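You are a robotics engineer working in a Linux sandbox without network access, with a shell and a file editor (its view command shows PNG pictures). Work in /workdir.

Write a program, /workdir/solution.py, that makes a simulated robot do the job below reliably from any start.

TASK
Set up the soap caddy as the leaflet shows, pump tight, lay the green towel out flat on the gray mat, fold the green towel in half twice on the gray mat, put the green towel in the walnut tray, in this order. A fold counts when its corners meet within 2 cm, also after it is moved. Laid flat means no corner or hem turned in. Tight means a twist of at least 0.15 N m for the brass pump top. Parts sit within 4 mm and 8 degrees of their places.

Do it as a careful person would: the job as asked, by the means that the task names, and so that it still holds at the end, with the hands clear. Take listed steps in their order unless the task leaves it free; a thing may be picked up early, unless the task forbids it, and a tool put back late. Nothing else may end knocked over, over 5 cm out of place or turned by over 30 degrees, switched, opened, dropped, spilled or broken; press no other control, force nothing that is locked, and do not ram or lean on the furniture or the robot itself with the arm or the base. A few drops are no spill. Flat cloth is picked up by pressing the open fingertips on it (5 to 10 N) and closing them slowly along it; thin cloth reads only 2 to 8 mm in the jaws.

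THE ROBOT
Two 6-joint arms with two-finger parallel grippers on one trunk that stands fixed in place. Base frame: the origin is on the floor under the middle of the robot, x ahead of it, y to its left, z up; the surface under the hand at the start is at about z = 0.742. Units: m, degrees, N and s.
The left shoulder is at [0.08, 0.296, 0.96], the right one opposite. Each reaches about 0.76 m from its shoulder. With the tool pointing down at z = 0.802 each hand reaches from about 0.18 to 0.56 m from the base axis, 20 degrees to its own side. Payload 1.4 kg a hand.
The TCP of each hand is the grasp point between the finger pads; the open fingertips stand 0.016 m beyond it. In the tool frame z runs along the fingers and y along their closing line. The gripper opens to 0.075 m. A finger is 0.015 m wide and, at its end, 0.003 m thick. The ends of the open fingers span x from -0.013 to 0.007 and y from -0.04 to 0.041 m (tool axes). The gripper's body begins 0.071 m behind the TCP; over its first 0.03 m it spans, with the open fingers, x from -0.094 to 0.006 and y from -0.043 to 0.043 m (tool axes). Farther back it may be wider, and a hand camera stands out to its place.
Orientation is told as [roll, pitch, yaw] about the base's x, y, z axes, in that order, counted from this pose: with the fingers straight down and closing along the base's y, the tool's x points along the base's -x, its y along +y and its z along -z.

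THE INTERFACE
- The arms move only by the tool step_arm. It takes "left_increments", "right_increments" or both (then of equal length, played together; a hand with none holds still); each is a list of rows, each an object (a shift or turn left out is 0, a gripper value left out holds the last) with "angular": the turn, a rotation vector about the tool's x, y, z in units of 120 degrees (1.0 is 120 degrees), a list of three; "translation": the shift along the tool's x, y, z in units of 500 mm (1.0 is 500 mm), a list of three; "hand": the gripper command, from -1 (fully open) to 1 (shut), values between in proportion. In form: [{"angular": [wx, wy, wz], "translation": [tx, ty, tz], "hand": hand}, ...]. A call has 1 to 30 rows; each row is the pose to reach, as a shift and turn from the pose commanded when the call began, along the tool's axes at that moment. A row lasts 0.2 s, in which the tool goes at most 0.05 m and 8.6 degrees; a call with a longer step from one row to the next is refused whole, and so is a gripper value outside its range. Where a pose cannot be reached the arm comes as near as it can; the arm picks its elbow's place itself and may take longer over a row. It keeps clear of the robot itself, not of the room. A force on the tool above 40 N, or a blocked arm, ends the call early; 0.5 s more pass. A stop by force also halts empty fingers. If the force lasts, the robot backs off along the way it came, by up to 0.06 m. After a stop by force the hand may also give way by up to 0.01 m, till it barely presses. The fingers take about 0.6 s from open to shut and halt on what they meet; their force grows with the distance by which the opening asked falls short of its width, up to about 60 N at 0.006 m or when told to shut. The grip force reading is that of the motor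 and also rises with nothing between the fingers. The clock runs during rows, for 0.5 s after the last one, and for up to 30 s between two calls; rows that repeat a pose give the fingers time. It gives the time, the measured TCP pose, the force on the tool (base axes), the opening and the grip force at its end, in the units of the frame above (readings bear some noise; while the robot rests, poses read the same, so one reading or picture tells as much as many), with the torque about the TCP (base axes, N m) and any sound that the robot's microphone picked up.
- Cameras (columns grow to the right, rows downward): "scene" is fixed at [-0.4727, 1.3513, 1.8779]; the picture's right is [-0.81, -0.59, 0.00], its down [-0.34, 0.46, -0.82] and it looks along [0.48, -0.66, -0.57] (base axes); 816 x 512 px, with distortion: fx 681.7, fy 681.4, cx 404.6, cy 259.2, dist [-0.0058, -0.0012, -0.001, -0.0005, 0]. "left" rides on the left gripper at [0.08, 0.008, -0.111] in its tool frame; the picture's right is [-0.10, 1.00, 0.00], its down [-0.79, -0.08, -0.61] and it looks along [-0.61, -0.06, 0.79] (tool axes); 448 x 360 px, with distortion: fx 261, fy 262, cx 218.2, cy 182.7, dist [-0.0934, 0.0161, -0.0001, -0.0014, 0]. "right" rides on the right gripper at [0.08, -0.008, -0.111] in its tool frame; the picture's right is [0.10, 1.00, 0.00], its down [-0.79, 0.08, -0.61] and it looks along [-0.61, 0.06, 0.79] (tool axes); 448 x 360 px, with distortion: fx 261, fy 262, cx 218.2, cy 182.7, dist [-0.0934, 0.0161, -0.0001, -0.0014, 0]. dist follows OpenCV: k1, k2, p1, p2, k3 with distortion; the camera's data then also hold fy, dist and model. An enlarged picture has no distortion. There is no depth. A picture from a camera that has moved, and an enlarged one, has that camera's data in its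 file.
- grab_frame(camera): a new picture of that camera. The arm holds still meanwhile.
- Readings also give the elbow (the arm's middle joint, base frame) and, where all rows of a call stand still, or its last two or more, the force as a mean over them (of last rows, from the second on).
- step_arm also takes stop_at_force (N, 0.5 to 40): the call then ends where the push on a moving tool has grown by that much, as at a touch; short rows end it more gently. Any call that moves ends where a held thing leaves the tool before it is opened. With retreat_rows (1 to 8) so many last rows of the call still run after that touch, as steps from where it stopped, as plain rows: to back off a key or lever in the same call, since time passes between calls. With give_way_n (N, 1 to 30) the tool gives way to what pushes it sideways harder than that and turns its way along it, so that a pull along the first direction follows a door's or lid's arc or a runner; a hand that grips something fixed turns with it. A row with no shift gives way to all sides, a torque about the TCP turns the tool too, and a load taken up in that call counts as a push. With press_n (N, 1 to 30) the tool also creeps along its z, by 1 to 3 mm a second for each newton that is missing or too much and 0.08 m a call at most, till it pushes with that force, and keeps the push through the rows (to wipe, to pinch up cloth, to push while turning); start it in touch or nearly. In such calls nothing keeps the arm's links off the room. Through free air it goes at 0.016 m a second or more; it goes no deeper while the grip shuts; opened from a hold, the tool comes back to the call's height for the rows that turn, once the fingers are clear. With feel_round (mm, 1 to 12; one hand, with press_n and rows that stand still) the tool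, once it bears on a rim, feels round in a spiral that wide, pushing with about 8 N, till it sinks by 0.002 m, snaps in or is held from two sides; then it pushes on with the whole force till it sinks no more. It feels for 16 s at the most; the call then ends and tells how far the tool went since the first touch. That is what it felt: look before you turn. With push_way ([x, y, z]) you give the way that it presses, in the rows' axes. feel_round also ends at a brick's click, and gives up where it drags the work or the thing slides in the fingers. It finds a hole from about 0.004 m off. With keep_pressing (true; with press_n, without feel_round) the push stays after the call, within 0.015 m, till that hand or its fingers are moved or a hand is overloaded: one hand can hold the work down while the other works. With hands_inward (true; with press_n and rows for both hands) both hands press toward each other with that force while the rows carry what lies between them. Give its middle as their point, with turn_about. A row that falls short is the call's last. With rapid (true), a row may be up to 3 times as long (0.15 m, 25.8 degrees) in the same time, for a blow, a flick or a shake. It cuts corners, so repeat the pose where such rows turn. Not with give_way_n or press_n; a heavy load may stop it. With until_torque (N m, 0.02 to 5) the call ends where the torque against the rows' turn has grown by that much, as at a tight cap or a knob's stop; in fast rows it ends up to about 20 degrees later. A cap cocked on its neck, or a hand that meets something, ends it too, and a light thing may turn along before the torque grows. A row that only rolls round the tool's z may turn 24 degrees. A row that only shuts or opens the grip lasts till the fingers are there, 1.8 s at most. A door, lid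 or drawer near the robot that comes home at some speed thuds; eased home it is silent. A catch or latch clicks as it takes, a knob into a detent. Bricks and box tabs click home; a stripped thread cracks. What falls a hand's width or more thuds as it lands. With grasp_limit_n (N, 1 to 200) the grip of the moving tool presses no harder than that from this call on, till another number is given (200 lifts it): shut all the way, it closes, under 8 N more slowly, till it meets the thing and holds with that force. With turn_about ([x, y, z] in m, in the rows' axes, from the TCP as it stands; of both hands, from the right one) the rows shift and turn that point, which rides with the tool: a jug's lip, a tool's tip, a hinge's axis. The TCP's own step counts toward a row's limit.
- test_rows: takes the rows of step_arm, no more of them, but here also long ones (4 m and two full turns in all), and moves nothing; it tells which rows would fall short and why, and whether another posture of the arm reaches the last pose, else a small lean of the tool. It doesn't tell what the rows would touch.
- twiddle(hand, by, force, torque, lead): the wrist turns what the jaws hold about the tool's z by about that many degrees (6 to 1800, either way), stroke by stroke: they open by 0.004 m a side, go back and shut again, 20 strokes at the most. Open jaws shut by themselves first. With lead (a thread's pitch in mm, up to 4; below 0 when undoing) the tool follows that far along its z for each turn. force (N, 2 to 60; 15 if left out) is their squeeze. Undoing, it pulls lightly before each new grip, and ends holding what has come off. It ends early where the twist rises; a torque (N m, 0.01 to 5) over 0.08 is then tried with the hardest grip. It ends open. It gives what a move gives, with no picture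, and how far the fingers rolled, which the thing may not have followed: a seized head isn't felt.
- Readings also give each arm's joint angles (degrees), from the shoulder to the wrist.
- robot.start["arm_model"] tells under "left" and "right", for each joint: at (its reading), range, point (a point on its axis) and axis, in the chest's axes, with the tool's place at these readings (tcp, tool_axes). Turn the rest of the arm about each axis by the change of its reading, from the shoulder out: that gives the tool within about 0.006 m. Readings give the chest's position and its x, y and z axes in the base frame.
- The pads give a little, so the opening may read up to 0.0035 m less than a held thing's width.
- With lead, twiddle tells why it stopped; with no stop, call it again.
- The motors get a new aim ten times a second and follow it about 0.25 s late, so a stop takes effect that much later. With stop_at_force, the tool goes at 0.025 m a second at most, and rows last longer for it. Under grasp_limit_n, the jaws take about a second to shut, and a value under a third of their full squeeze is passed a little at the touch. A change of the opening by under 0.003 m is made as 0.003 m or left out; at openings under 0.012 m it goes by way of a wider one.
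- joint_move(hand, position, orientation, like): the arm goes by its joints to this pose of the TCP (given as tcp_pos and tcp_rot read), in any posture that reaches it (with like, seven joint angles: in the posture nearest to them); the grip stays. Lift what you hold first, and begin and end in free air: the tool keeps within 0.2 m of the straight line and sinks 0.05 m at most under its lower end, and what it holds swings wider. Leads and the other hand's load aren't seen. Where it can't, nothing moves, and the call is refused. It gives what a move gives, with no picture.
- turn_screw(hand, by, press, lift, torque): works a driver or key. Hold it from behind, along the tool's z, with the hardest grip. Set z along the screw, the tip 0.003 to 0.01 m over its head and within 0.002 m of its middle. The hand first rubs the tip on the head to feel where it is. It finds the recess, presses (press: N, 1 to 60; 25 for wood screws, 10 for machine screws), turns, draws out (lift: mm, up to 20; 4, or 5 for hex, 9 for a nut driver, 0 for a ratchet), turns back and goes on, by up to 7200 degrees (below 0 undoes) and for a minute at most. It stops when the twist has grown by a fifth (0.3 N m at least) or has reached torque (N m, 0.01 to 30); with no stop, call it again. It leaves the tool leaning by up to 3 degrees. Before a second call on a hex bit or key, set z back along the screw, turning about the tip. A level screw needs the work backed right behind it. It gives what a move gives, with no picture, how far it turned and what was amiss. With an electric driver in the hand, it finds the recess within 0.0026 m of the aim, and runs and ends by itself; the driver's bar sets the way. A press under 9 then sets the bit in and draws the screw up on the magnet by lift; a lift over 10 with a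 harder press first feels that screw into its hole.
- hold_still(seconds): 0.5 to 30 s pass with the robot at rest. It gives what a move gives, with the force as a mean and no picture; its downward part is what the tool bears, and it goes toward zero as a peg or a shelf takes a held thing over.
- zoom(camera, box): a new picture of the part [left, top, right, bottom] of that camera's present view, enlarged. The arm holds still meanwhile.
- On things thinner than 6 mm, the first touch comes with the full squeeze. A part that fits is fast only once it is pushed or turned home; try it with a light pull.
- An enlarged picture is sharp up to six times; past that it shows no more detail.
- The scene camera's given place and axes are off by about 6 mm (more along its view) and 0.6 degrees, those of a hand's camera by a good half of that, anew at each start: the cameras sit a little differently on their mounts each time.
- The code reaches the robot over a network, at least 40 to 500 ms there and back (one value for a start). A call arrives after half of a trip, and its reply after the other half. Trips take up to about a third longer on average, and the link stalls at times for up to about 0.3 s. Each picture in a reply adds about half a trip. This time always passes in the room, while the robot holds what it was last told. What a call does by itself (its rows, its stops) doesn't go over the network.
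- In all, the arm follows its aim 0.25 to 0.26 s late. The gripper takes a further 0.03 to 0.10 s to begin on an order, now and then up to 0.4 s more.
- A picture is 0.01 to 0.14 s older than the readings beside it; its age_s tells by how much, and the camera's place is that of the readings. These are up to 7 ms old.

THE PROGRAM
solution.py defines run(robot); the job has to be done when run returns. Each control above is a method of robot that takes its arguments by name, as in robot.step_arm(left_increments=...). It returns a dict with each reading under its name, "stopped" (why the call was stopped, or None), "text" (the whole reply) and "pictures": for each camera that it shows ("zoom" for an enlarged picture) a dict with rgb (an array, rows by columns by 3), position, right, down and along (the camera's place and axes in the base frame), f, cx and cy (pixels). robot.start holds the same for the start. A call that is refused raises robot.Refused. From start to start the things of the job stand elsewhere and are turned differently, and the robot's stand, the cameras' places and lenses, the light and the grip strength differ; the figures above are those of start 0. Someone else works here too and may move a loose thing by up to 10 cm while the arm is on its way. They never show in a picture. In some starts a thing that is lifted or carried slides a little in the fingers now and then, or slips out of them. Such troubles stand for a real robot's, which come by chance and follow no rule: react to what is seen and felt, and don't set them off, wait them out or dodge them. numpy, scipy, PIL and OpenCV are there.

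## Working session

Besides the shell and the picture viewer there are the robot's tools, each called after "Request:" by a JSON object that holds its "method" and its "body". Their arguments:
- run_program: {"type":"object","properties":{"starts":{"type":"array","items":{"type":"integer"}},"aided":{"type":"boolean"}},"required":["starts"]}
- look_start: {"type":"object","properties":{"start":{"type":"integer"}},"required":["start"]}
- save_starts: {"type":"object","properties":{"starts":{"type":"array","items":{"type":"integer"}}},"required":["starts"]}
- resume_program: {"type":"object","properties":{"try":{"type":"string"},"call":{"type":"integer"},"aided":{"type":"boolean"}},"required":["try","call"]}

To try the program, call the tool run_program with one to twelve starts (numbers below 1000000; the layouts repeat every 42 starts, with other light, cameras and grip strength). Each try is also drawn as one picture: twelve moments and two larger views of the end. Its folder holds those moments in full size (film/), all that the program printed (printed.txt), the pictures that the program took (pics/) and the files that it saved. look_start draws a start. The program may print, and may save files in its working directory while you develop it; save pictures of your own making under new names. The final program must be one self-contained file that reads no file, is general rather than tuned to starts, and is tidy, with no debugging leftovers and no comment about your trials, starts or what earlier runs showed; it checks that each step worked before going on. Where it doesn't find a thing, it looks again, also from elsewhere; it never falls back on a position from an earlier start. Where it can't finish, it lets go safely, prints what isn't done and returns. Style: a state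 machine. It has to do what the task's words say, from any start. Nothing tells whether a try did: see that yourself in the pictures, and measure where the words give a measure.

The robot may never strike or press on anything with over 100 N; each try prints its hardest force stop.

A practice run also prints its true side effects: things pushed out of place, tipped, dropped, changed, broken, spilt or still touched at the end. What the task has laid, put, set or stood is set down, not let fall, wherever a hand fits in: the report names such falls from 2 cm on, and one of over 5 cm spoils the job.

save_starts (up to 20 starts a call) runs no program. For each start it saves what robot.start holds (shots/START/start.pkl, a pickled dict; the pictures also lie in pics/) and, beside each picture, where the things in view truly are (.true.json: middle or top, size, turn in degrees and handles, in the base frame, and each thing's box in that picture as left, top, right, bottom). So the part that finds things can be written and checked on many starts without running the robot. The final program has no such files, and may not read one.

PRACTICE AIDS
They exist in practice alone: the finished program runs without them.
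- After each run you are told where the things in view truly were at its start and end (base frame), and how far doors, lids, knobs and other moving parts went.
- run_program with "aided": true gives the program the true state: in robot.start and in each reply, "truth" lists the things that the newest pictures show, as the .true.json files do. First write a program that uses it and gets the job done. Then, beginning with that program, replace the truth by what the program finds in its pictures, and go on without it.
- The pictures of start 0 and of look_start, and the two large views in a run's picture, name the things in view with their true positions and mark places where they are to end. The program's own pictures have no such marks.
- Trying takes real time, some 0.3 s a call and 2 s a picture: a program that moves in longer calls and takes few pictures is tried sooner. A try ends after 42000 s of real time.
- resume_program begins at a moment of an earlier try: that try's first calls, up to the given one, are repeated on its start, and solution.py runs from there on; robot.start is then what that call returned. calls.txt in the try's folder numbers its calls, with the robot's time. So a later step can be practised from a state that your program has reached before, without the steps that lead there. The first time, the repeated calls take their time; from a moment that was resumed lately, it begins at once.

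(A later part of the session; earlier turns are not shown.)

```bash
cd /workdir/dev; cat src/10_geometry.py src/20_things.py
```

```text
"""Sets up the soap caddy, then spreads the towel, folds it twice and lays it in the tray.

The job is a state machine (class Job, at the end). Above it stand its means: the arms'
kinematics, models of the things, edge fitting in the hand cameras' pictures (which also
calibrates the arms), motion with collision checks, and the handling of parts and of cloth.
Lengths are in m, angles in radians; poses are 4 x 4 matrices in the base frame.
"""
import copy
import itertools
from collections import Counter
from types import SimpleNamespace

import cv2
import numpy as np
from scipy.sparse.csgraph import dijkstra
from scipy.spatial.distance import cdist
from scipy.spatial.transform import Rotation

DEG = np.pi / 180
TABLE = 0.740
MAT_TOP = 0.742
OPEN = 0.075
FINGERTIP = 0.016
UP = np.array([0.0, 0.0, 1.0])


class Setback(Exception):
    """A step did not work out and may be tried again."""


# ---------------------------------------------------------------- poses

def turn(axis, angle):
    """Turn about the x, y or z axis; an array of angles gives an array of poses."""
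    i, j = {'x': (1, 2), 'y': (2, 0), 'z': (0, 1)}[axis]
    out = np.zeros(np.shape(angle) + (4, 4)) + np.eye(4)
    out[..., i, i] = out[..., j, j] = np.cos(angle)
    out[..., j, i] = np.sin(angle)
    out[..., i, j] = -np.sin(angle)
    return out


def shift(offset):
    out = np.zeros(np.shape(offset)[:-1] + (4, 4)) + np.eye(4)
    out[..., :3, 3] = offset
    return out


def spin(vector):
    out = np.eye(4)
    out[:3, :3] = Rotation.from_rotvec(vector).as_matrix()
    return out


def raised(pose, height):
    return shift(np.multiply.outer(height, UP)) @ pose


def inverse(pose):
    return np.linalg.inv(pose)


def apply(pose, points):
    """Points (n x 3) carried by one pose or by each of an array of poses."""
    points = np.asarray(points, float)
    if points.ndim == 1:
        return pose[..., :3, :3] @ points + pose[..., :3, 3]
    return points @ np.swapaxes(pose[..., :3, :3], -1, -2) + pose[..., None, :3, 3]


def norm(vectors):
    return np.linalg.norm(vectors, axis=-1)


def unit(vectors):
    return vectors / np.maximum(norm(vectors), 1e-12)[..., None]


def bearing(vector):
    return np.arctan2(vector[..., 1], vector[..., 0])


def heading(angle):
    return np.stack([np.cos(angle), np.sin(angle), np.zeros(np.shape(angle))], -1)


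def wrap(angle, period=2 * np.pi):
    return (angle + period / 2) % period - period / 2


def between(first, second):
    """Shift and rotation vector, in base axes, from one pose to another."""
    return second[:3, 3] - first[:3, 3], Rotation.from_matrix(second[:3, :3] @ first[:3, :3].T).as_rotvec()


def nudged(pose, offset, vector):
    """The pose shifted, and turned about its own origin, in base axes."""
    return shift(pose[:3, 3] + offset) @ spin(vector) @ shift(-pose[:3, 3]) @ pose


def line(first, second, step=0.015, twist=6 * DEG):
    """Evenly spaced poses after the first one up to the second."""
    offset, vector = between(first, second)
    count = max(1, int(np.ceil(max(norm(offset) / step, norm(vector) / twist))))
    return np.array([nudged(first, offset * k / count, vector * k / count) for k in range(1, count + 1)])


def hand_pose(position, yaw=0.0, tilt=0.0, lean=0.0):
    """Fingers down, camera facing yaw; tilt swings the fingers that way, lean swings them sideways."""
    return shift(position) @ turn('z', yaw) @ turn('y', np.pi - np.asarray(tilt)) @ turn('x', lean)


def grid(*axes):
    """All combinations of the given values, as one flat array for each axis."""
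    return [axis.ravel() for axis in np.meshgrid(*axes, indexing='ij')]


# ---------------------------------------------------------------- kinematics

ARM_BASE = {'left': np.array([0.06, 0.3, 0.96]), 'right': np.array([0.06, -0.3, 0.96])}
LINKS = [('z', (0, 0, 0)), ('y', (0.02, 0, 0)), ('y', (0, 0, 0.264)), ('y', (-0.06, 0, 0.245)),
         ('x', (0, 0, 0.074)), ('z', (0, 0, 0))]
WRIST_TO_TCP = np.array([0.044, 0.0, 0.1663])
JOINT_LOW = np.array([-140, -60, 32, -87, -87, -117]) * DEG
JOINT_HIGH = np.array([140, 115, 150, 87, 87, 117]) * DEG
JOINT_RESERVE = np.array([5, 2, 12, 1.5, 1.5, 1.5]) * DEG
LINK_MASSES = [(1, 1.4, (0, 0, 0.13)), (2, 1.0, (-0.03, 0, 0.12)), (3, 0.5, (0, 0, 0.04)),
               (4, 0.4, (0, 0, 0)), (5, 0.7, (0.005, 0, 0.07))]


def link_frames(side, joints):
    frame, frames = shift(ARM_BASE[side]), []
    for k, (axis, offset) in enumerate(LINKS):
        frame = frame @ shift(offset) @ turn(axis, joints[..., k])
        frames.append(frame)
    return frames


def forward(side, joints):
    return link_frames(side, joints)[-1] @ shift(WRIST_TO_TCP)


def joint_axes(frames):
    """A point on each joint's axis, and its direction."""
    points = np.stack([frame[..., :3, 3] for frame in frames], -2)
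    axes = np.stack([frame[..., :3, 'xyz'.index(link[0])] for frame, link in zip(frames, LINKS)], -2)
    return points, axes


def backward(side, pose):
    """Joint angles for a pose or an array of poses; out of reach, the elbow is past its limit."""
    wrist = apply(pose, -WRIST_TO_TCP) - ARM_BASE[side]
    swing = bearing(wrist)
    rest = turn('z', -swing) @ pose
    pitch = np.arctan2(rest[..., 0, 2], rest[..., 2, 2]) % (2 * np.pi)
    out = norm(wrist[..., :2]) - 0.02 - 0.074 * np.sin(pitch)
    high = wrist[..., 2] - 0.074 * np.cos(pitch)
    upper, lower = 0.264, np.hypot(0.06, 0.245)
    bend = np.arccos(np.clip((out ** 2 + high ** 2 - upper ** 2 - lower ** 2) / (2 * upper * lower), -1, 1))
    shoulder = np.arctan2(out, high) - np.arctan2(lower * np.sin(bend), upper + lower * np.cos(bend))
    elbow = bend + np.arctan2(0.06, 0.245)
    return np.stack([swing, shoulder, elbow, pitch - shoulder - elbow,
                     -np.arcsin(np.clip(rest[..., 1, 2], -1, 1)),
                     np.arctan2(rest[..., 1, 0], rest[..., 1, 1])], -1)


def leeway(joints, reserve=0.0):
    """How far the joints are from their nearest limit."""
    return (np.minimum(joints - JOINT_LOW, JOINT_HIGH - joints) + reserve).min(-1)


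def gravity_load(side, joints):
    """Torque of the arm's own weight on joints 2 to 5, in units of its usual size."""
    frames = link_frames(side, joints)
    points, axes = joint_axes(frames)
    torque = np.zeros(np.shape(joints))
    for link, mass, centre in LINK_MASSES:
        lever = apply(frames[link], centre)[..., None, :] - points
        torque[..., :link + 1] += (np.cross(lever, -9.81 * mass * UP) * axes).sum(-1)[..., :link + 1]
    return torque[..., 1:5] / [6, 3, 0.5, 0.3]


class Rig:
    """How an arm and its camera truly stand, as against the motors' readings.

    The values are 6 joint offsets, 4 sags under load, 3 backlashes, 6 errors of the camera's mount
    and 8 of length (the base's place, the two long links, the tool's place).
    """
    SPREAD = np.array([0.01] * 3 + [0.05] * 3 + [0.006] * 4 + [0.002] * 3 + [0.003] * 3 + [0.006] * 3
                      + [0.015] * 3 + [0.002] * 2 + [0.004] * 3)

    def __init__(self, side, stated_mount):
        self.side = side
        self.stated_mount = stated_mount
        self.values = np.zeros(len(self.SPREAD))

    def basis(self, joints, play):
        out = np.zeros(np.shape(joints) + (13,))
        out[..., range(6), range(6)] = 1
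        out[..., range(1, 5), range(6, 10)] = gravity_load(self.side, joints)
        out[..., (0, 4, 5), range(10, 13)] = (play + 0 * joints)[..., (0, 4, 5)]
        return out

    def error(self, joints, play=0.0):
        """True joint angles less the read ones; play tells which way each joint last went."""
        return self.basis(joints, play) @ self.values[:13]

    @staticmethod
    def stretch(frames):
        """The directions in which the errors of length move the tool."""
        hand = frames[5][..., :3, :3]
        return np.concatenate([np.eye(3) + 0 * hand, frames[1][..., :3, 2:3], frames[2][..., :3, 2:3], hand], -1)

    def tool(self, frames):
        return shift(self.stretch(frames) @ self.values[19:]) @ frames[-1] @ shift(WRIST_TO_TCP)

    def firmness(self):
        """Inverse covariance of the values: each is small, and so is their effect on the TCP's usual place."""
        place = ARM_BASE[self.side] + [0.33, 0, -0.12]
        joints = backward(self.side, hand_pose(place))
        frames = link_frames(self.side, joints)
        pivots, axes = joint_axes(frames)
        effect = np.hstack([np.cross(axes, place - pivots).T @ self.basis(joints, 0), np.zeros((3, 6)),
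                            self.stretch(frames)])
        return np.diag(self.SPREAD ** -2) + effect.T @ effect / 0.004 ** 2

    def mount(self):
        return self.stated_mount @ shift(self.values[13:16]) @ spin(self.values[16:19])


# ---------------------------------------------------------------- shapes

def ball(radius):
    lattice = np.array([p for p in itertools.product((-1, 0, 1), repeat=3) if any(p)], float)
    return unit(lattice) * radius


def block(size, rounding, foot=0.0):
    """Corner points of a box with rounded edges that stands on the height foot."""
    half = np.array(size) / 2 - rounding
    corners = np.array(list(itertools.product((-1, 1), repeat=3)))
    points = [corner * half + p for corner in corners for p in ball(rounding) if (p * corner >= 0).all()]
    return np.array(points) + [0, 0, foot + size[2] / 2]


def drum(radius, foot, top, bevel=0.0005):
    around = heading(np.arange(32) * np.pi / 16)
    levels = [(radius - bevel, foot), (radius, foot + bevel), (radius, top - bevel), (radius - bevel, top)]
    return np.vstack([around * r + UP * z for r, z in levels])


def rod(start, end, radius):
    return np.vstack([ball(radius) + start, ball(radius) + end])


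def round_rim(centre, diameter, count=28):
    """Points and outward directions along the edge of a round hollow."""
    outward = heading(np.arange(count) * 2 * np.pi / count)
    return np.hstack([centre + outward * diameter / 2, outward])


def square_rim(centre, size, count=10):
    along = np.linspace(-0.85, 0.85, count)[:, None]
    half = np.array([size[0], size[1], 0]) / 2
    sides = [(heading(a), heading(a + np.pi / 2)) for a in np.arange(4) * np.pi / 2]
    return np.vstack([np.hstack([centre + (out + along * side) * half, out + 0 * along]) for out, side in sides])


class Solid:
    """A box, or an upright cylinder, for collision and line-of-sight checks."""

    def __init__(self, pose, size, is_round=False):
        self.pose, self.half, self.is_round = pose, np.array(size) / 2, is_round

    def placed(self, pose):
        return Solid(pose @ self.pose, self.half * 2, self.is_round)

    def bounds(self):
        extent = np.abs(self.pose[:3, :3]) @ self.half
        return self.pose[:3, 3] - extent, self.pose[:3, 3] + extent

    def skin(self):
        """A few points all over its surface."""
        points = np.stack(grid(*[(-1.0, 0.0, 1.0)] * 3), -1)
        if self.is_round:
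            points[:, :2] = unit(points[:, :2])
        return apply(self.pose, points * self.half)

    def distance(self, points):
        local = apply(inverse(self.pose), points)
        if self.is_round:
            beyond = np.stack([norm(local[..., :2]), np.abs(local[..., 2])], -1) - self.half[1:]
        else:
            beyond = np.abs(local) - self.half
        return norm(np.maximum(beyond, 0)) + np.minimum(beyond.max(-1), 0)

    def hides(self, eye, points, margin=0.001):
        back = inverse(self.pose)
        start = apply(back, eye)
        way = apply(back, points) - start + 1e-12
        first, second = (-self.half - margin - start) / way, (self.half + margin - start) / way
        enter, leave = np.minimum(first, second).max(-1), np.maximum(first, second).min(-1)
        return (enter < leave) & (leave > 0) & (enter < 1 - 0.004 / norm(way))


class Balls:
    """A cluster of balls as an obstacle."""

    def __init__(self, centres, radii):
        self.centres, self.radii = centres, radii

    def bounds(self):
        return self.centres.min(0) - self.radii.max(), self.centres.max(0) + self.radii.max()

    def distance(self, points):
        return (cdist(points.reshape(-1, 3), self.centres) - self.radii).min(-1).reshape(points.shape[:-1])


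def gap(centres, radii, obstacles, enough=0.032):
    """Least distance, up to enough, from each set of balls (... x n x 3) to the obstacles."""
    least = np.full(centres.shape[:-1], enough)
    radii = np.broadcast_to(radii, least.shape)
    least, radii, points = least.ravel(), radii.ravel(), centres.reshape(-1, 3)
    low, high = points.T - radii - enough, points.T + radii + enough
    for obstacle in obstacles:
        first, last = obstacle.bounds()
        near = np.nonzero((low[2] < last[2]) & (high[2] > first[2]))[0]
        for k in (0, 1):
            near = near[(low[k, near] < last[k]) & (high[k, near] > first[k])]
        if len(near):
            least[near] = np.minimum(least[near], obstacle.distance(points[near]) - radii[near])
    return least.reshape(centres.shape[:-1]).min(-1)


def box_solid(size, foot=0.0, x=0.0):
    return Solid(shift([x, 0, foot + size[2] / 2]), size)


def walls(size, thickness):
    spans = [size[:2], size[1::-1]] * 2
    return [box_solid((thickness, length, size[2]), x=(apart - thickness) / 2).placed(turn('z', k * np.pi / 2))
            for k, (apart, length) in enumerate(spans)]


def drum_solid(radius, foot, top):
    return Solid(shift([0, 0, (foot + top) / 2]), (2 * radius, 2 * radius, top - foot), True)


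class Thing:
    """A rigid thing: convex pieces and rims for the cameras, solids for the hands, and its pose.

    The colour is told against the table's wood (log red/green, log green/blue, log brightness),
    as lower and upper bounds. A part that is seated has a base, with which it moves.
    """

    def __init__(self, name, colour, pieces, solids, rims=()):
        self.name, self.colour, self.pieces, self.own_solids = name, np.array(colour), pieces, solids
        self.rims = np.vstack(rims) if len(rims) else np.zeros((0, 6))
        self.points = np.vstack(pieces)
        self.middle = (self.points.min(0) + self.points.max(0)) / 2
        self.pose = None
        self.base, self.pose_on_base = None, None

    def centre(self):
        return apply(self.pose, self.middle)

    def foot(self):
        return apply(self.pose, self.points)[:, 2].min()

    def solids(self, pose=None):
        pose = self.pose if pose is None else pose
        return [] if pose is None else [solid.placed(pose) for solid in self.own_solids]

    def resting(self, attitude, floor=TABLE):
        """The pose in which it lies on the floor in that attitude, its middle over the origin."""
        middle = apply(attitude, self.middle)
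        return shift([-middle[0], -middle[1], floor - apply(attitude, self.points)[:, 2].min()]) @ attitude


# ---------------------------------------------------------------- the things of the job

BLUE = [(-0.9, -0.9, -1.4), (-0.19, -0.31, 0.1)]
RED = [(0.3, -0.1, -1.2), (0.9, 0.45, 0.2)]
CREAM = [(-0.12, -0.02, -0.55), (-0.022, 0.14, 0.6)]
BRASS = [(0.03, 0.23, -1.3), (0.3, 1.2, 0.3)]
BEECH = [(0.05, 0.05, -0.9), (0.17, 0.25, 0.3)]
WHITE = [(-0.18, -0.34, -0.15), (-0.04, -0.15, 0.8)]
GRAY = [(-0.2, -0.38, -0.6), (-0.06, -0.18, 0.05)]
WALNUT = [(0.06, -0.25, -1.9), (0.4, 0.1, -0.55)]
GREEN = [(-0.6, -0.27, -1.6), (-0.175, 0.15, 0.3)]

MAT_SIZE = (0.31, 0.41)
TRAY_SIZE = (0.18, 0.23, 0.022)
CADDY_HEIGHT = 0.022
BOTTLE_POCKET = np.array([0.0335, 0.034, CADDY_HEIGHT])
CANDLE_POCKET = np.array([0.0335, -0.0375, CADDY_HEIGHT])
DISH_POCKET = np.array([-0.032, 0.0, CADDY_HEIGHT])
BOTTLE_SHOULDER = 0.076
BOTTLE_HEIGHT = 0.090
THREAD_START = 0.086
THREAD_END = 0.079
THREAD_PITCH = 0.003
STAND_HEIGHT = 0.040
TUBE_LENGTH = 0.0365
LEAFLET_LEAN = 27 * DEG


def make_things():
    board = turn('y', LEAFLET_LEAN)
    things = [
        Thing('mat', GRAY, [block(MAT_SIZE + (0.002,), 0.0001)], []),
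        Thing('caddy', WHITE, [block((0.136, 0.136, CADDY_HEIGHT), 0.002)],
              [box_solid((0.136, 0.136, CADDY_HEIGHT))],
              [square_rim(BOTTLE_POCKET, (0.051, 0.051)), round_rim(CANDLE_POCKET, 0.043),
               square_rim(DISH_POCKET, (0.0573, 0.0773))]),
        Thing('bottle', BLUE,
              [block((0.05, 0.05, BOTTLE_SHOULDER), 0.002), drum(0.010, BOTTLE_SHOULDER, BOTTLE_HEIGHT)],
              [box_solid((0.05, 0.05, BOTTLE_SHOULDER)), drum_solid(0.010, BOTTLE_SHOULDER, BOTTLE_HEIGHT)],
              [round_rim(UP * BOTTLE_HEIGHT, 0.012, 16)]),
        Thing('candle', RED, [drum(0.021, 0, 0.05, 0.002)], [drum_solid(0.021, 0, 0.05)]),
        Thing('dish', BLUE, [block((0.056, 0.076, 0.018), 0.002)], [box_solid((0.056, 0.076, 0.018))],
              [square_rim(UP * 0.018, (0.043, 0.063))]),
        Thing('soap', CREAM, [block((0.04, 0.06, 0.022), 0.004)], [box_solid((0.04, 0.06, 0.022))]),
        Thing('stand', BEECH, [block((0.056, 0.056, STAND_HEIGHT), 0.002)],
              [box_solid((0.056, 0.056, STAND_HEIGHT))]),
        Thing('pump', BRASS,
              [drum(0.015, 0, 0.019), drum(0.0043, 0.019, 0.0345), drum(0.0093, 0.0345, 0.0453, 0.001),
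               rod((0, 0, 0.0407), (0.03, 0, 0.0398), 0.0028), rod((0.03, 0, 0.0398), (0.032, 0, 0.0355), 0.0022),
               rod((0, 0, 0), (0, 0, 0.0026 - TUBE_LENGTH), 0.0026)],
              [drum_solid(0.015, 0, 0.019), drum_solid(0.009, 0.019, 0.045),
               box_solid((0.034, 0.006, 0.011), 0.033, 0.017), drum_solid(0.0025, -TUBE_LENGTH, 0)]),
        Thing('tray', WALNUT, [block(TRAY_SIZE, 0.004)], walls(TRAY_SIZE, 0.006)),
        Thing('leaflet', WHITE, [apply(board, block((0.004, 0.42, 0.297), 0.0005))],
              [Solid(board @ shift([0.08, 0, 0.15]), (0.166, 0.422, 0.3))]),
    ]
    return {thing.name: thing for thing in things}


# ---------------------------------------------------------------- the robot's own shape

FINGER_OUTLINE = [(0.006, -0.065), (0.006, FINGERTIP), (-0.008, FINGERTIP), (-0.049, -0.028),
                  (-0.075, -0.043), (-0.096, -0.048), (-0.096, -0.065)]


def finger_thickness(z):
    return np.interp(z, (-0.065, -0.055, -0.035, -0.01, FINGERTIP), (0.024, 0.024, 0.015, 0.008, 0.003))


def finger_skin():
    """Points on both faces of a finger whose pad lies at y = 0."""
    corners = np.array(FINGER_OUTLINE)
    flat = [a + (b - a) * t for a, b in zip(corners, corners[1:])
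            for t in np.linspace(0, 1, int(norm(b - a) / 0.007) + 1, endpoint=False)]
    flat += [(x, z) for z in (0.003, -0.009, -0.021, -0.036, -0.055) for x in np.arange(-0.005, z - 0.016, -0.013)]
    x, z = np.array(flat).T
    return np.vstack([np.stack([x, 0 * x, z], -1), np.stack([x, finger_thickness(z), z], -1)])


FINGER_SKIN = finger_skin()
HAND_BALLS = np.array(
    [(x, y, -0.08, 0.014) for x in (-0.084, -0.064, -0.044, -0.024, -0.005) for y in (-0.032, -0.011, 0.011, 0.032)]
    + [(-0.044, 0, z, 0.032) for z in (-0.11, -0.135, -0.16, -0.185)] + [(-0.08, 0, -0.105, 0.02)]
    + [(x, 0, -0.122, 0.012) for x in (0.0, 0.02, 0.04, 0.06)] + [(0.086, 0, -0.12, 0.023)])
ARM_BALLS = {1: [(0, 0, z, 0.045) for z in (0.07, 0.14, 0.2)],
             2: [(0, 0, 0, 0.055)] + [(-0.06, 0, z, 0.042) for z in (0.04, 0.09, 0.14, 0.19, 0.245)],
             3: [(0, 0, 0.035, 0.036), (-0.07, 0, 0.068, 0.046)]}
ROBOT_BODY = [Solid(shift([0.037, 0, 0.824]), (0.256, 0.91, 0.058)), Solid(shift([0, 0, 1.3]), (0.1, 0.1, 0.9), True),
              Solid(shift([0.06, 0.3, 0.92]), (0.12, 0.12, 0.16), True),
              Solid(shift([0.06, -0.3, 0.92]), (0.12, 0.12, 0.16), True)]


def finger_points(opening):
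    one = FINGER_SKIN + [0, opening / 2, 0]
    return np.vstack([one, one * [1, -1, 1]])
```

```bash
cd /workdir/dev; cat src/30_vision.py
```

```text
# ---------------------------------------------------------------- pictures

WHOLE_VIEW = [0, 0, 448, 360]
OPPONENT = np.array([[3.0, -3.0, 0.0], [0.0, 2.0, -2.0], [1 / 3, 1 / 3, 1 / 3]], np.float32)
HUE = np.array([[1.0, -1.0, 0.0], [0.0, 1.0, -1.0], [1 / 3, 1 / 3, 1 / 3]], np.float32)


def blur(image, sigma):
    return cv2.GaussianBlur(image, (0, 0), sigma)


def sample(image, pixels):
    """The image's values at these pixels (... x 2), interpolated; zero outside of it."""
    flat = np.clip(pixels.reshape(-1, 2), -1e4, 1e4).astype(np.float32)
    padded = np.zeros((len(flat) // 1024 + 1, 1024, 2), np.float32)
    padded.reshape(-1, 2)[:len(flat)] = flat
    values = cv2.remap(image, padded, None, cv2.INTER_LINEAR)
    return values.reshape((-1,) + image.shape[2:])[:len(flat)].reshape(pixels.shape[:-1] + image.shape[2:])


def disc(radius):
    return cv2.getStructuringElement(cv2.MORPH_ELLIPSE, (2 * radius + 1, 2 * radius + 1))


class View:
    """One picture of a hand's camera, with the best knowledge of where it was taken from."""
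    SLACK = np.array([0.003, 0.002, 0.002, 0.003, 0.003, 0.003])

    def __init__(self, picture, arm, usual_wood=None):
        rig = arm.rig
        self.rig, self.opening = rig, arm.width
        self.rgb = blur(np.asarray(picture['rgb'], np.float32), 0.7)
        self.focal, self.middle = picture['f'], np.array([picture['cx'], picture['cy']]) - 0.5
        self.joints = backward(rig.side, stated_camera(picture) @ inverse(rig.stated_mount))
        self.basis = rig.basis(self.joints, arm.play)
        self.slack = arm.slack
        self.update()
        self.free = self.beside_gripper()
        self.hue = np.log(blur(self.rgb, 0.8) + 4) @ HUE.T
        self.wood = self.table_colour(usual_wood)
        self.cache = {}

    def update(self):
        frames = link_frames(self.rig.side, self.joints + self.basis @ self.rig.values[:13] + self.slack)
        self.pivots, self.axes = joint_axes(frames)
        self.tool, self.stretch = self.rig.tool(frames), self.rig.stretch(frames)
        self.camera = self.tool @ self.rig.mount()
        self.eye = self.camera[:3, 3]

    def coarse(self):
        """The same view in a third of its size."""
        small = copy.copy(self)
        small.rgb, small.hue, small.free = (blur(image, 1.0)[::3, ::3] for image in (self.rgb, self.hue, self.free))
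        small.focal, small.middle, small.cache = self.focal / 3, self.middle / 3, {}
        return small

    def local(self, points):
        return (points - self.eye) @ self.camera[:3, :3]

    def project(self, points):
        local = self.local(points)
        return self.middle + self.focal * local[..., :2] / np.maximum(local[..., 2:], 1e-4)

    def rays(self, pixels):
        flat = (np.asarray(pixels, float) - self.middle) / self.focal
        return unit(flat @ self.camera[:3, :2].T + self.camera[:3, 2])

    def on_level(self, pixels, height):
        rays = self.rays(pixels)
        return self.eye + rays * ((height - self.eye[2]) / np.minimum(rays[..., 2:], -1e-6))

    def beside_gripper(self):
        """1 where the picture shows the room, 0 at its border and where it shows the hand itself."""
        free = np.zeros(self.rgb.shape[:2], np.uint8)
        free[1:-1, 1:-1] = 1
        palm = block((0.1, 0.1 + self.opening / 3, 0.03), 0.001, -0.094) - [0.044, 0, 0]
        fingers = finger_points(self.opening).reshape(2, -1, 3)
        hulls = [palm] + [f[f[:, 0] > -0.05] for f in fingers] + [f[f[:, 2] < -0.027] for f in fingers]
        for points in hulls:
            pixels = np.round(self.project(apply(self.tool, points))).astype(np.int32)
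            cv2.fillConvexPoly(free, cv2.convexHull(pixels), 0)
        margin = 0.011 if self.rig.values.any() else 0.04
        return cv2.erode(free, disc(int(self.focal * margin) + 1)).astype(np.float32)

    def blank(self, balls):
        """Leaves out the part of the picture that these balls cover."""
        for centre, radius, depth in zip(balls.centres, balls.radii, self.local(balls.centres)[:, 2]):
            if depth > 0.5 * norm(centre - self.eye):
                size = self.focal * (radius + 0.008) * norm(centre - self.eye) / depth ** 2
                cv2.circle(self.free, np.round(self.project(centre)).astype(int).tolist(), int(size), 0, -1)

    def table_colour(self, usual):
        """Colour of the table's wood in this picture; the usual one where little of it shows."""
        rows, columns = np.mgrid[0:self.rgb.shape[0]:4, 0:self.rgb.shape[1]:4]
        spots = self.on_level(np.stack([columns, rows], -1), TABLE)
        hue = self.hue[rows, columns]
        wood = (self.free[rows, columns] > 0) & (spots[..., 0] > 0.3) & (spots[..., 0] < 0.85)
        wood &= (np.abs(spots[..., 1]) < 0.7) & (hue[..., 1] > 0.21) & (hue[..., 1] < 0.48)
        wood &= (hue[..., 0] > 0.05) & (hue[..., 0] < 0.26) & (hue[..., 2] > 4.35)
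        if wood.sum() > 400:
            return np.median(hue[wood], 0)
        return np.array([0.16, 0.33, 4.9], np.float32) if usual is None else usual

    def likeness(self, colour):
        """From 0 to 1 for each pixel: whether its colour lies within these bounds."""
        key = np.asarray(colour).tobytes()
        if key not in self.cache:
            hue = self.hue - self.wood
            inside = np.minimum(hue - colour[0], colour[1] - hue) / [0.02, 0.04, 0.15]
            self.cache[key] = np.clip(inside.min(-1) + 0.5, 0, 1).astype(np.float32)
        return self.cache[key]

    def edge_field(self):
        """Strength and direction of the picture's edges, as a vector of the doubled angle."""
        if 'edges' not in self.cache:
            tones = np.log(blur(self.rgb, 1.4) + 15) @ OPPONENT.T
            across, down = cv2.Sobel(tones, cv2.CV_32F, 1, 0), cv2.Sobel(tones, cv2.CV_32F, 0, 1)
            xx, yy, xy = (across ** 2).sum(-1), (down ** 2).sum(-1), (across * down).sum(-1)
            self.cache['edges'] = np.stack([xx - yy, 2 * xy], -1) / (xx + yy + 0.04)[..., None]
        return self.cache['edges']

    def in_sight(self, points, solids):
        seen = np.ones(points.shape[:-1], bool)
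        for solid in solids:
            seen &= ~solid.hides(self.eye, points)
        return seen

    def shows(self, points, solids=()):
        return (sample(self.free, self.project(points)) > 0.99) & self.in_sight(points, solids)

    def share_of(self, thing, solids):
        """How much of the thing's outline this view shows."""
        seen = self.shows(self.outline(thing, thing.pose)[0], solids)
        return seen.sum() / (len(seen) + 1)

    def outline(self, thing, pose, spacing=5):
        """Points on the thing's outline and rims: places, outward directions in the picture, pieces.

        Rim points have the piece number -1.
        """
        places, outwards, numbers, hulls = [np.zeros((0, 3))], [np.zeros((0, 2))], [np.zeros(0, int)], []
        for number, piece in enumerate(thing.pieces):
            world = apply(pose, piece)
            world = world[self.local(world)[:, 2] > 0.01]
            if len(world) < len(piece):
                continue
            pixels = self.project(world)
            ring = cv2.convexHull(pixels.astype(np.float32), returnPoints=False)[:, 0]
            following = np.roll(ring, -1)
            sides = pixels[following] - pixels[ring]
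            normals = unit(sides[:, ::-1] * [1, -1])
            run = np.concatenate([[0], np.cumsum(norm(sides))])
            count = int(np.clip(run[-1] / spacing, 6, 90))
            stations = (np.arange(count) + 0.5) * run[-1] / count
            side = np.searchsorted(run, stations) - 1
            part = (stations - run[side]) / np.diff(run)[side]
            near, far = self.local(world[ring[side]])[:, 2], self.local(world[following[side]])[:, 2]
            part = (part * near / (part * near + (1 - part) * far))[:, None]
            places.append(world[ring[side]] * (1 - part) + world[following[side]] * part)
            outwards.append(normals[side])
            numbers.append(np.full(count, number))
            hulls.append((number, normals, (normals * pixels[ring]).sum(-1)))
        places, outwards, numbers = np.vstack(places), np.vstack(outwards), np.concatenate(numbers)
        keep = np.ones(len(places), bool)
        for number, normals, levels in hulls if len(hulls) > 1 else ():
            keep &= (numbers == number) | ((self.project(places) @ normals.T - levels).max(-1) > 1.5)
        places, outwards, numbers = places[keep], outwards[keep], numbers[keep]
        rim = apply(pose, thing.rims[:, :3])
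        if len(rim) and unit(self.eye - rim[0]) @ pose[:3, 2] > 0.25:
            out = thing.rims[:, 3:] @ pose[:3, :3].T * 1e-4
            normals = unit((self.project(rim + np.cross(out, pose[:3, 2])) - self.project(rim))[:, ::-1] * [1, -1])
            normals *= np.sign(((self.project(rim + out) - self.project(rim)) * normals).sum(-1))[:, None]
            places, outwards = np.vstack([places, rim]), np.vstack([outwards, normals])
            numbers = np.concatenate([numbers, np.full(len(rim), -1)])
        return places, outwards, numbers

    def edge_marks(self, thing, reach, solids):
        """Finds the picture's edges within reach (pixels) of the thing's expected ones.

        Gives the thing's own points, the pixels found, their directions, and how many were sought.
        """
        places, outwards, numbers = self.outline(thing, thing.pose)
        seen = self.shows(places, solids)
        places, outwards, is_rim = places[seen], outwards[seen], numbers[seen] < 0
        pixels = self.project(places)
        steps = np.arange(-reach - 1, reach + 1.01, 0.25)
        track = pixels[:, None] + outwards[:, None] * steps[:, None]
        sideways = outwards[:, None, ::-1] * [1, -1]
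        profile = sum(sample(self.rgb, track + sideways * k) for k in (-1.5, 0, 1.5)) / 3
        change = ((profile[:, 8:] - profile[:, :-8]) / (profile.mean(1, keepdims=True) + 15)) @ OPPONENT.T
        strength = np.where(is_rim[:, None], change[..., 2], norm(change))
        peaks = (strength >= np.roll(strength, 1, 1)) & (strength >= np.roll(strength, -1, 1))
        peaks[:, [0, -1]] = False
        weighed = strength * peaks * np.exp(-0.5 * (steps[4:-4] / reach) ** 2)
        found = pixels + outwards * steps[4:-4][weighed.argmax(1)][:, None]
        good = (weighed.max(1) > 0.045) & (sample(self.free, found) > 0.99)
        return apply(inverse(thing.pose), places[good]), found[good], outwards[good], len(places)

    def match(self, thing, pose, offsets, solids):
        """Sum of the evidence along the outline for each offset of the pose, and the points counted."""
        places, outwards, numbers = self.outline(thing, pose, 6)
        seen = self.in_sight(places, solids)
        outwards, numbers = outwards[seen], numbers[seen]
        pixels = self.project(places[seen] + offsets[:, None])
        free = sample(self.free, pixels) > 0.9
        doubled = np.stack([outwards[:, 0] ** 2 - outwards[:, 1] ** 2, 2 * outwards.prod(-1)], -1)
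        edge = (sample(self.edge_field(), pixels) * doubled).sum(-1)
        like = self.likeness(thing.colour)
        step = sample(like, pixels - 2.5 * outwards) - sample(like, pixels + 2.5 * outwards)
        plain = (numbers < 0) | (numbers == 5)
        return (np.where(plain, edge, (edge + step) / 2) * free).sum(-1), free.sum(-1)


def stated_camera(picture):
    pose = shift(picture['position'])
    pose[:3, :3] = Rotation.from_matrix(np.stack([picture[k] for k in ('right', 'down', 'along')], -1)).as_matrix()
    return pose


def others(things, *but):
    """The solids of all things that are known, but for the given ones."""
    return [solid for thing in things if thing not in but for solid in thing.solids()]


def evidence(views, thing, pose, solids, offsets=np.zeros((1, 3))):
    """How well the pictures bear out the thing at each offset of the pose: about 0 to 1."""
    sums, counts = zip(*(view.match(thing, pose, offsets, solids) for view in views))
    return sum(sums) / (sum(counts) + 15)


def best_pose(views, thing, poses, solids, span, step, plane=np.eye(3)[:2]):
    """The best of these poses, each tried at offsets up to span in a plane, and its evidence."""
    ticks = np.arange(-round(span / step), round(span / step) + 1) * step
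    offsets = np.stack(grid(ticks, ticks), -1) @ plane
    scores = np.array([evidence(views, thing, pose, solids, offsets) for pose in poses])
    which, where = np.unravel_index(scores.argmax(), scores.shape)
    return shift(offsets[where]) @ poses[which], scores.max()


def ranked(tries):
    return sorted(tries, key=lambda pair: -pair[1])


class Chart:
    """A grid on a level plane, onto which pictures are laid."""

    def __init__(self, low, high, height, cell):
        self.low, self.height, self.cell = np.array(low, float), height, cell
        x, y = np.meshgrid(np.arange(low[0], high[0], cell), np.arange(low[1], high[1], cell))
        self.points = np.stack([x, y, np.full(x.shape, height)], -1)

    def place(self, cells):
        cells = np.asarray(cells, float)
        return np.concatenate([self.low + cells * self.cell, np.full(cells.shape[:-1] + (1,), self.height)], -1)

    def cells(self, places):
        return (places[..., :2] - self.low) / self.cell

    def votes(self, views, colour, solids=()):
        """For each cell, how many pictures show the colour there, and how many show the cell at all."""
        total, count = np.zeros((2,) + self.points.shape[:2], np.float32)
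        for view in views:
            seen = view.shows(self.points, solids)
            total += sample(view.likeness(colour), view.project(self.points)) * seen
            count += seen
        return total, count

    def patches(self, views, colour, width, number, solids=()):
        """The likeliest middles of a patch of this colour and width."""
        total, count = self.votes(views, colour, solids)
        share = total / (count + 0.5)
        score = blur(share, 0.3 * width / self.cell) - 0.7 * blur(share, 0.8 * width / self.cell)
        found = []
        for _ in range(number):
            _, top, _, cell = cv2.minMaxLoc(score)
            if top > 0.03:
                found.append(self.place(cell))
            cv2.circle(score, cell, int(0.8 * width / self.cell), -1.0, -1)
        return found


# ---------------------------------------------------------------- fitting

def firmness(spread, axes=np.eye(3)):
    """Inverse covariance of a pose from its spread along and about these axes."""
    frame = np.kron(np.eye(2), axes)
    return frame @ np.diag(1 / np.square(spread)) @ frame.T


UNSURE = firmness([0.1, 0.1, 0.0001, 0.001, 0.001, 0.5])
ON_TABLE = firmness([0.02, 0.02, 0.0001, 0.001, 0.001, 0.3])
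ROLLING = firmness([0.01, 0.01, 0.0005, 0.05, 0.05, 0.1])
ANY_WAY = firmness([0.01, 0.01, 0.01, 0.2, 0.2, 0.1])
FINGER_APEX = np.array([0.0055, 0.0018, 0.0155])


def usual_freedom(thing):
    """How firmly a thing at rest keeps its pose in a fit."""
    if thing.name == 'candle' and abs(thing.pose[2, 2]) > 0.9:
        return firmness([0.02, 0.02, 0.0001, 0.001, 0.001, 0.001])
    return ROLLING if thing.name == 'pump' else ON_TABLE


def fingertip_marks(views):
    """Where one hand's open fingertips show in whole views, as (tool point, pixel) pairs."""
    first = views[0]
    steady = np.percentile([view.rgb.mean(-1) for view in views], 75, axis=0).astype(np.float32)
    marks = []
    for way in (-1, 1):
        tip = (FINGER_APEX + [0, first.opening / 2, 0]) * [1, way, 1]
        window = first.project(apply(first.tool, tip)) + np.stack(np.meshgrid(*[np.arange(-16, 16, 0.125)] * 2), -1)
        patch = sample(steady, window)
        dark = patch < (np.median(patch[:40]) + np.percentile(patch[-40:], 12)) / 2
        _, labels, stats, _ = cv2.connectedComponentsWithStats(dark.astype(np.uint8))
        if len(stats) > 1:
            finger = labels == 1 + stats[1:, cv2.CC_STAT_AREA].argmax()
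            row = finger.any(1).argmax()
            if row > 8:
                marks.append((tip, window[row, int(np.nonzero(finger[row:row + 16])[1].mean())]))
    return marks


class Fit:
    """Least squares that brings the things' edges onto those in the pictures.

    It varies the poses of the loose things (a dict of their firmness), each picture's own small
    joint errors unless the cameras count as known, and the calibration of the given rigs.
    """

    def __init__(self, views, loose, fixed, scenery, rigs=(), known_cameras=False):
        self.views, self.loose, self.scenery = views, loose, scenery
        self.things = list(loose) + list(fixed)
        self.rigs, self.slack_views = list(rigs), [] if known_cameras else views
        self.first_pose = {thing: thing.pose for thing in loose}
        self.columns, self.size = {}, 0
        for owner in [*self.rigs, *self.slack_views, *loose]:
            count = len(Rig.SPREAD) if owner in self.rigs else 6
            self.columns[owner] = np.arange(self.size, self.size + count)
            self.size += count
        self.tips = []
        for rig in self.rigs:
            whole = [view for view in views if view.rig is rig and view.focal < 300]
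            self.tips += [(whole[0], *mark) for mark in fingertip_marks(whole)]

    def run(self, reaches=(5, 3, 2)):
        for reach in reaches:
            marks = [(view, thing, *view.edge_marks(thing, reach, others(self.scenery, thing))[:3])
                     for view in self.views for thing in self.things]
            self.solve([mark for mark in marks if len(mark[2]) > 5], max(0.6, reach / 4))

    def solve(self, marks, tolerance, rounds=3):
        for _ in range(rounds):
            self.matrix, self.slope = np.zeros((self.size, self.size)), np.zeros(self.size)
            self.add_priors()
            for view, thing, points, pixels, outwards in marks:
                self.add_marks(view, thing, apply(thing.pose, points), pixels, outwards, tolerance)
            for view, tip, pixel in self.tips:
                self.add_marks(view, None, apply(view.tool, [tip, tip]), np.array([pixel, pixel]), np.eye(2), 20)
            self.take_step(-np.linalg.solve(self.matrix, self.slope))

    def add(self, columns, matrix, slope):
        self.matrix[np.ix_(columns, columns)] += matrix
        self.slope[columns] += slope

    def add_priors(self):
        for rig in self.rigs:
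            self.add(self.columns[rig], rig.firmness(), rig.firmness() @ rig.values)
        for view in self.slack_views:
            self.add(self.columns[view], np.diag(View.SLACK ** -2), view.slack / View.SLACK ** 2)
        for thing, firm in self.loose.items():
            self.add(self.columns[thing], firm, firm @ np.concatenate(between(self.first_pose[thing], thing.pose)))

    def add_marks(self, view, thing, places, pixels, outwards, tolerance):
        """Adds edge marks of a thing or, without one, marks of the hand's own fingers."""
        local = view.local(places)
        miss = ((view.project(places) - pixels) * outwards).sum(-1)
        pull = np.hstack([outwards, -(outwards * local[:, :2]).sum(-1, keepdims=True) / local[:, 2:]])
        pull *= view.focal / local[:, 2:]
        world_pull = pull @ view.camera[:3, :3].T
        by_joint = -np.einsum('njk,nk->nj', np.cross(view.axes, places[:, None] - view.pivots), world_pull)
        by_joint *= thing is not None
        by_length = -world_pull @ view.stretch * (thing is not None)
        by_rig = np.hstack([by_joint @ view.basis, -pull, -np.cross(local, pull), by_length])
        blocks = {view: by_joint, view.rig: by_rig}
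        if thing in self.loose:
            blocks[thing] = np.hstack([world_pull, np.cross(places - thing.pose[:3, 3], world_pull)])
        owners = [owner for owner in blocks if owner in self.columns]
        if owners:
            jacobian = np.hstack([blocks[owner] for owner in owners])
            weight = (1 if thing else 6) / (1 + (miss / tolerance) ** 2)
            self.add(np.concatenate([self.columns[owner] for owner in owners]),
                     jacobian.T * weight @ jacobian, jacobian.T * weight @ miss)

    def take_step(self, step):
        for rig in self.rigs:
            rig.values = rig.values + step[self.columns[rig]]
        for view in self.slack_views:
            view.slack = view.slack + step[self.columns[view]]
            view.update()
        for thing in self.loose:
            thing.pose = nudged(thing.pose, *step[self.columns[thing]].reshape(2, 3))


def scan(views, thing, middles, yaws, solids):
    """The best pose of a large thing that stands within 0.08 of any of the middles, and its evidence."""
    rough = [view.coarse() for view in views]
    poses = raised(turn('z', yaws), TABLE)
    tries = [best_pose(rough, thing, shift(middle * [1, 1, 0]) @ poses, solids, 0.08, 0.01) for middle in middles]
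    finer = turn('z', np.arange(-2, 3) * 2 * DEG)
    tries = [best_pose(views, thing, pose @ finer, solids, 0.009, 0.003) for pose, _ in ranked(tries)[:3]]
    return ranked(tries + [(None, 0.0)])[0]


def calibrate(rig, views, anchors, loose):
    """First calibration of an arm, from the things that show in its still unsure pictures.

    The anchors are sought in each picture by itself; those among them that are loose may move too.
    """
    marks = []
    for view, thing in itertools.product(views, anchors):
        yaws = bearing(thing.pose[:3, 0]) + np.arange(-12, 13, 6) * DEG
        pose, score = scan([view], thing, [thing.centre()], yaws, ROBOT_BODY)
        if score > 0.35:
            places, outwards, _ = view.outline(thing, pose, 20)
            seen = view.shows(places)
            marks.append((view, thing, apply(inverse(pose), places[seen]), view.project(places[seen]), outwards[seen]))
    if len(marks) < 4:
        raise Setback(f'the {rig.side} camera found too little to calibrate on')
    fit = Fit(views, {thing: UNSURE for thing in loose}, [t for t in anchors if t not in loose], anchors, [rig])
    for tolerance in (20, 5, 2):
        fit.solve(marks, tolerance)
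    for view in views:
        view.free = view.beside_gripper()
    fit.run((6, 4, 2))


def attitudes(thing, tumbled):
    """The ways in which a thing may rest, each with the turns about the upright that tell it apart."""
    flat, quarter = np.eye(4), np.pi / 2
    if thing.name == 'pump':
        return [(turn('y', 101 * DEG) @ turn('z', roll * DEG), np.arange(0, 360, 12)) for roll in (79, 281)]
    half_turn = np.arange(0, 180, 9)
    usual = {'bottle': half_turn[:10], 'stand': half_turn[:10], 'candle': [0],
             'caddy': np.arange(0, 360, 6)}.get(thing.name, half_turn)
    fallen = {'bottle': [turn('y', quarter)], 'candle': [turn('y', quarter)],
              'soap': [turn('y', quarter)], 'dish': [turn('y', quarter), turn('y', np.pi)]}
    return [(flat, usual)] + [(attitude, half_turn) for attitude in fallen.get(thing.name, []) if tumbled]


def seek(views, thing, scenery, area, floor=TABLE, tumbled=False):
    """Looks for a thing that rests on a floor between two corners; gives its pose and the evidence."""
    solids = others(scenery, thing)
    size = np.ptp(thing.points, axis=0)
    heights = {'pump': [0.015], 'bottle': [0.07] + [0.04] * tumbled}.get(thing.name, [0.9 * size[2]])
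    width = 0.03 if thing.name == 'pump' else size[:2].mean()
    spots = [spot for height in heights
             for spot in Chart(*area, floor + height, 0.004).patches(views, thing.colour, width, 3, solids)]
    best, model = (None, 0.0), copy.copy(thing)
    for spot in spots:
        near = sorted((v for v in views if v.shows(spot[None], solids)[0]), key=lambda v: norm(v.eye - spot) / v.focal)
        for attitude, yaws in attitudes(thing, tumbled) if near else ():
            rest = thing.resting(attitude, floor)
            if thing.name == 'pump':
                rest = shift(-apply(rest, UP * 0.015) * [1, 1, 0]) @ rest
            poses = shift(spot * [1, 1, 0]) @ turn('z', np.array(yaws) * DEG) @ rest
            model.pose, score = best_pose(near[:4], thing, poses, solids, max(0.015, width / 6), 0.003)
            if score > max(0.15, 0.7 * best[1]):
                fit = Fit(near, {model: ON_TABLE}, (), [t for t in scenery if t is not thing], known_cameras=True)
                fit.run((8, 4, 2) if width > 0.1 else (4, 2))
                best = ranked([best, (model.pose, evidence(near, thing, model.pose, solids)[0])])[0]
        if best[1] > 0.6:
            break
    return best
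```

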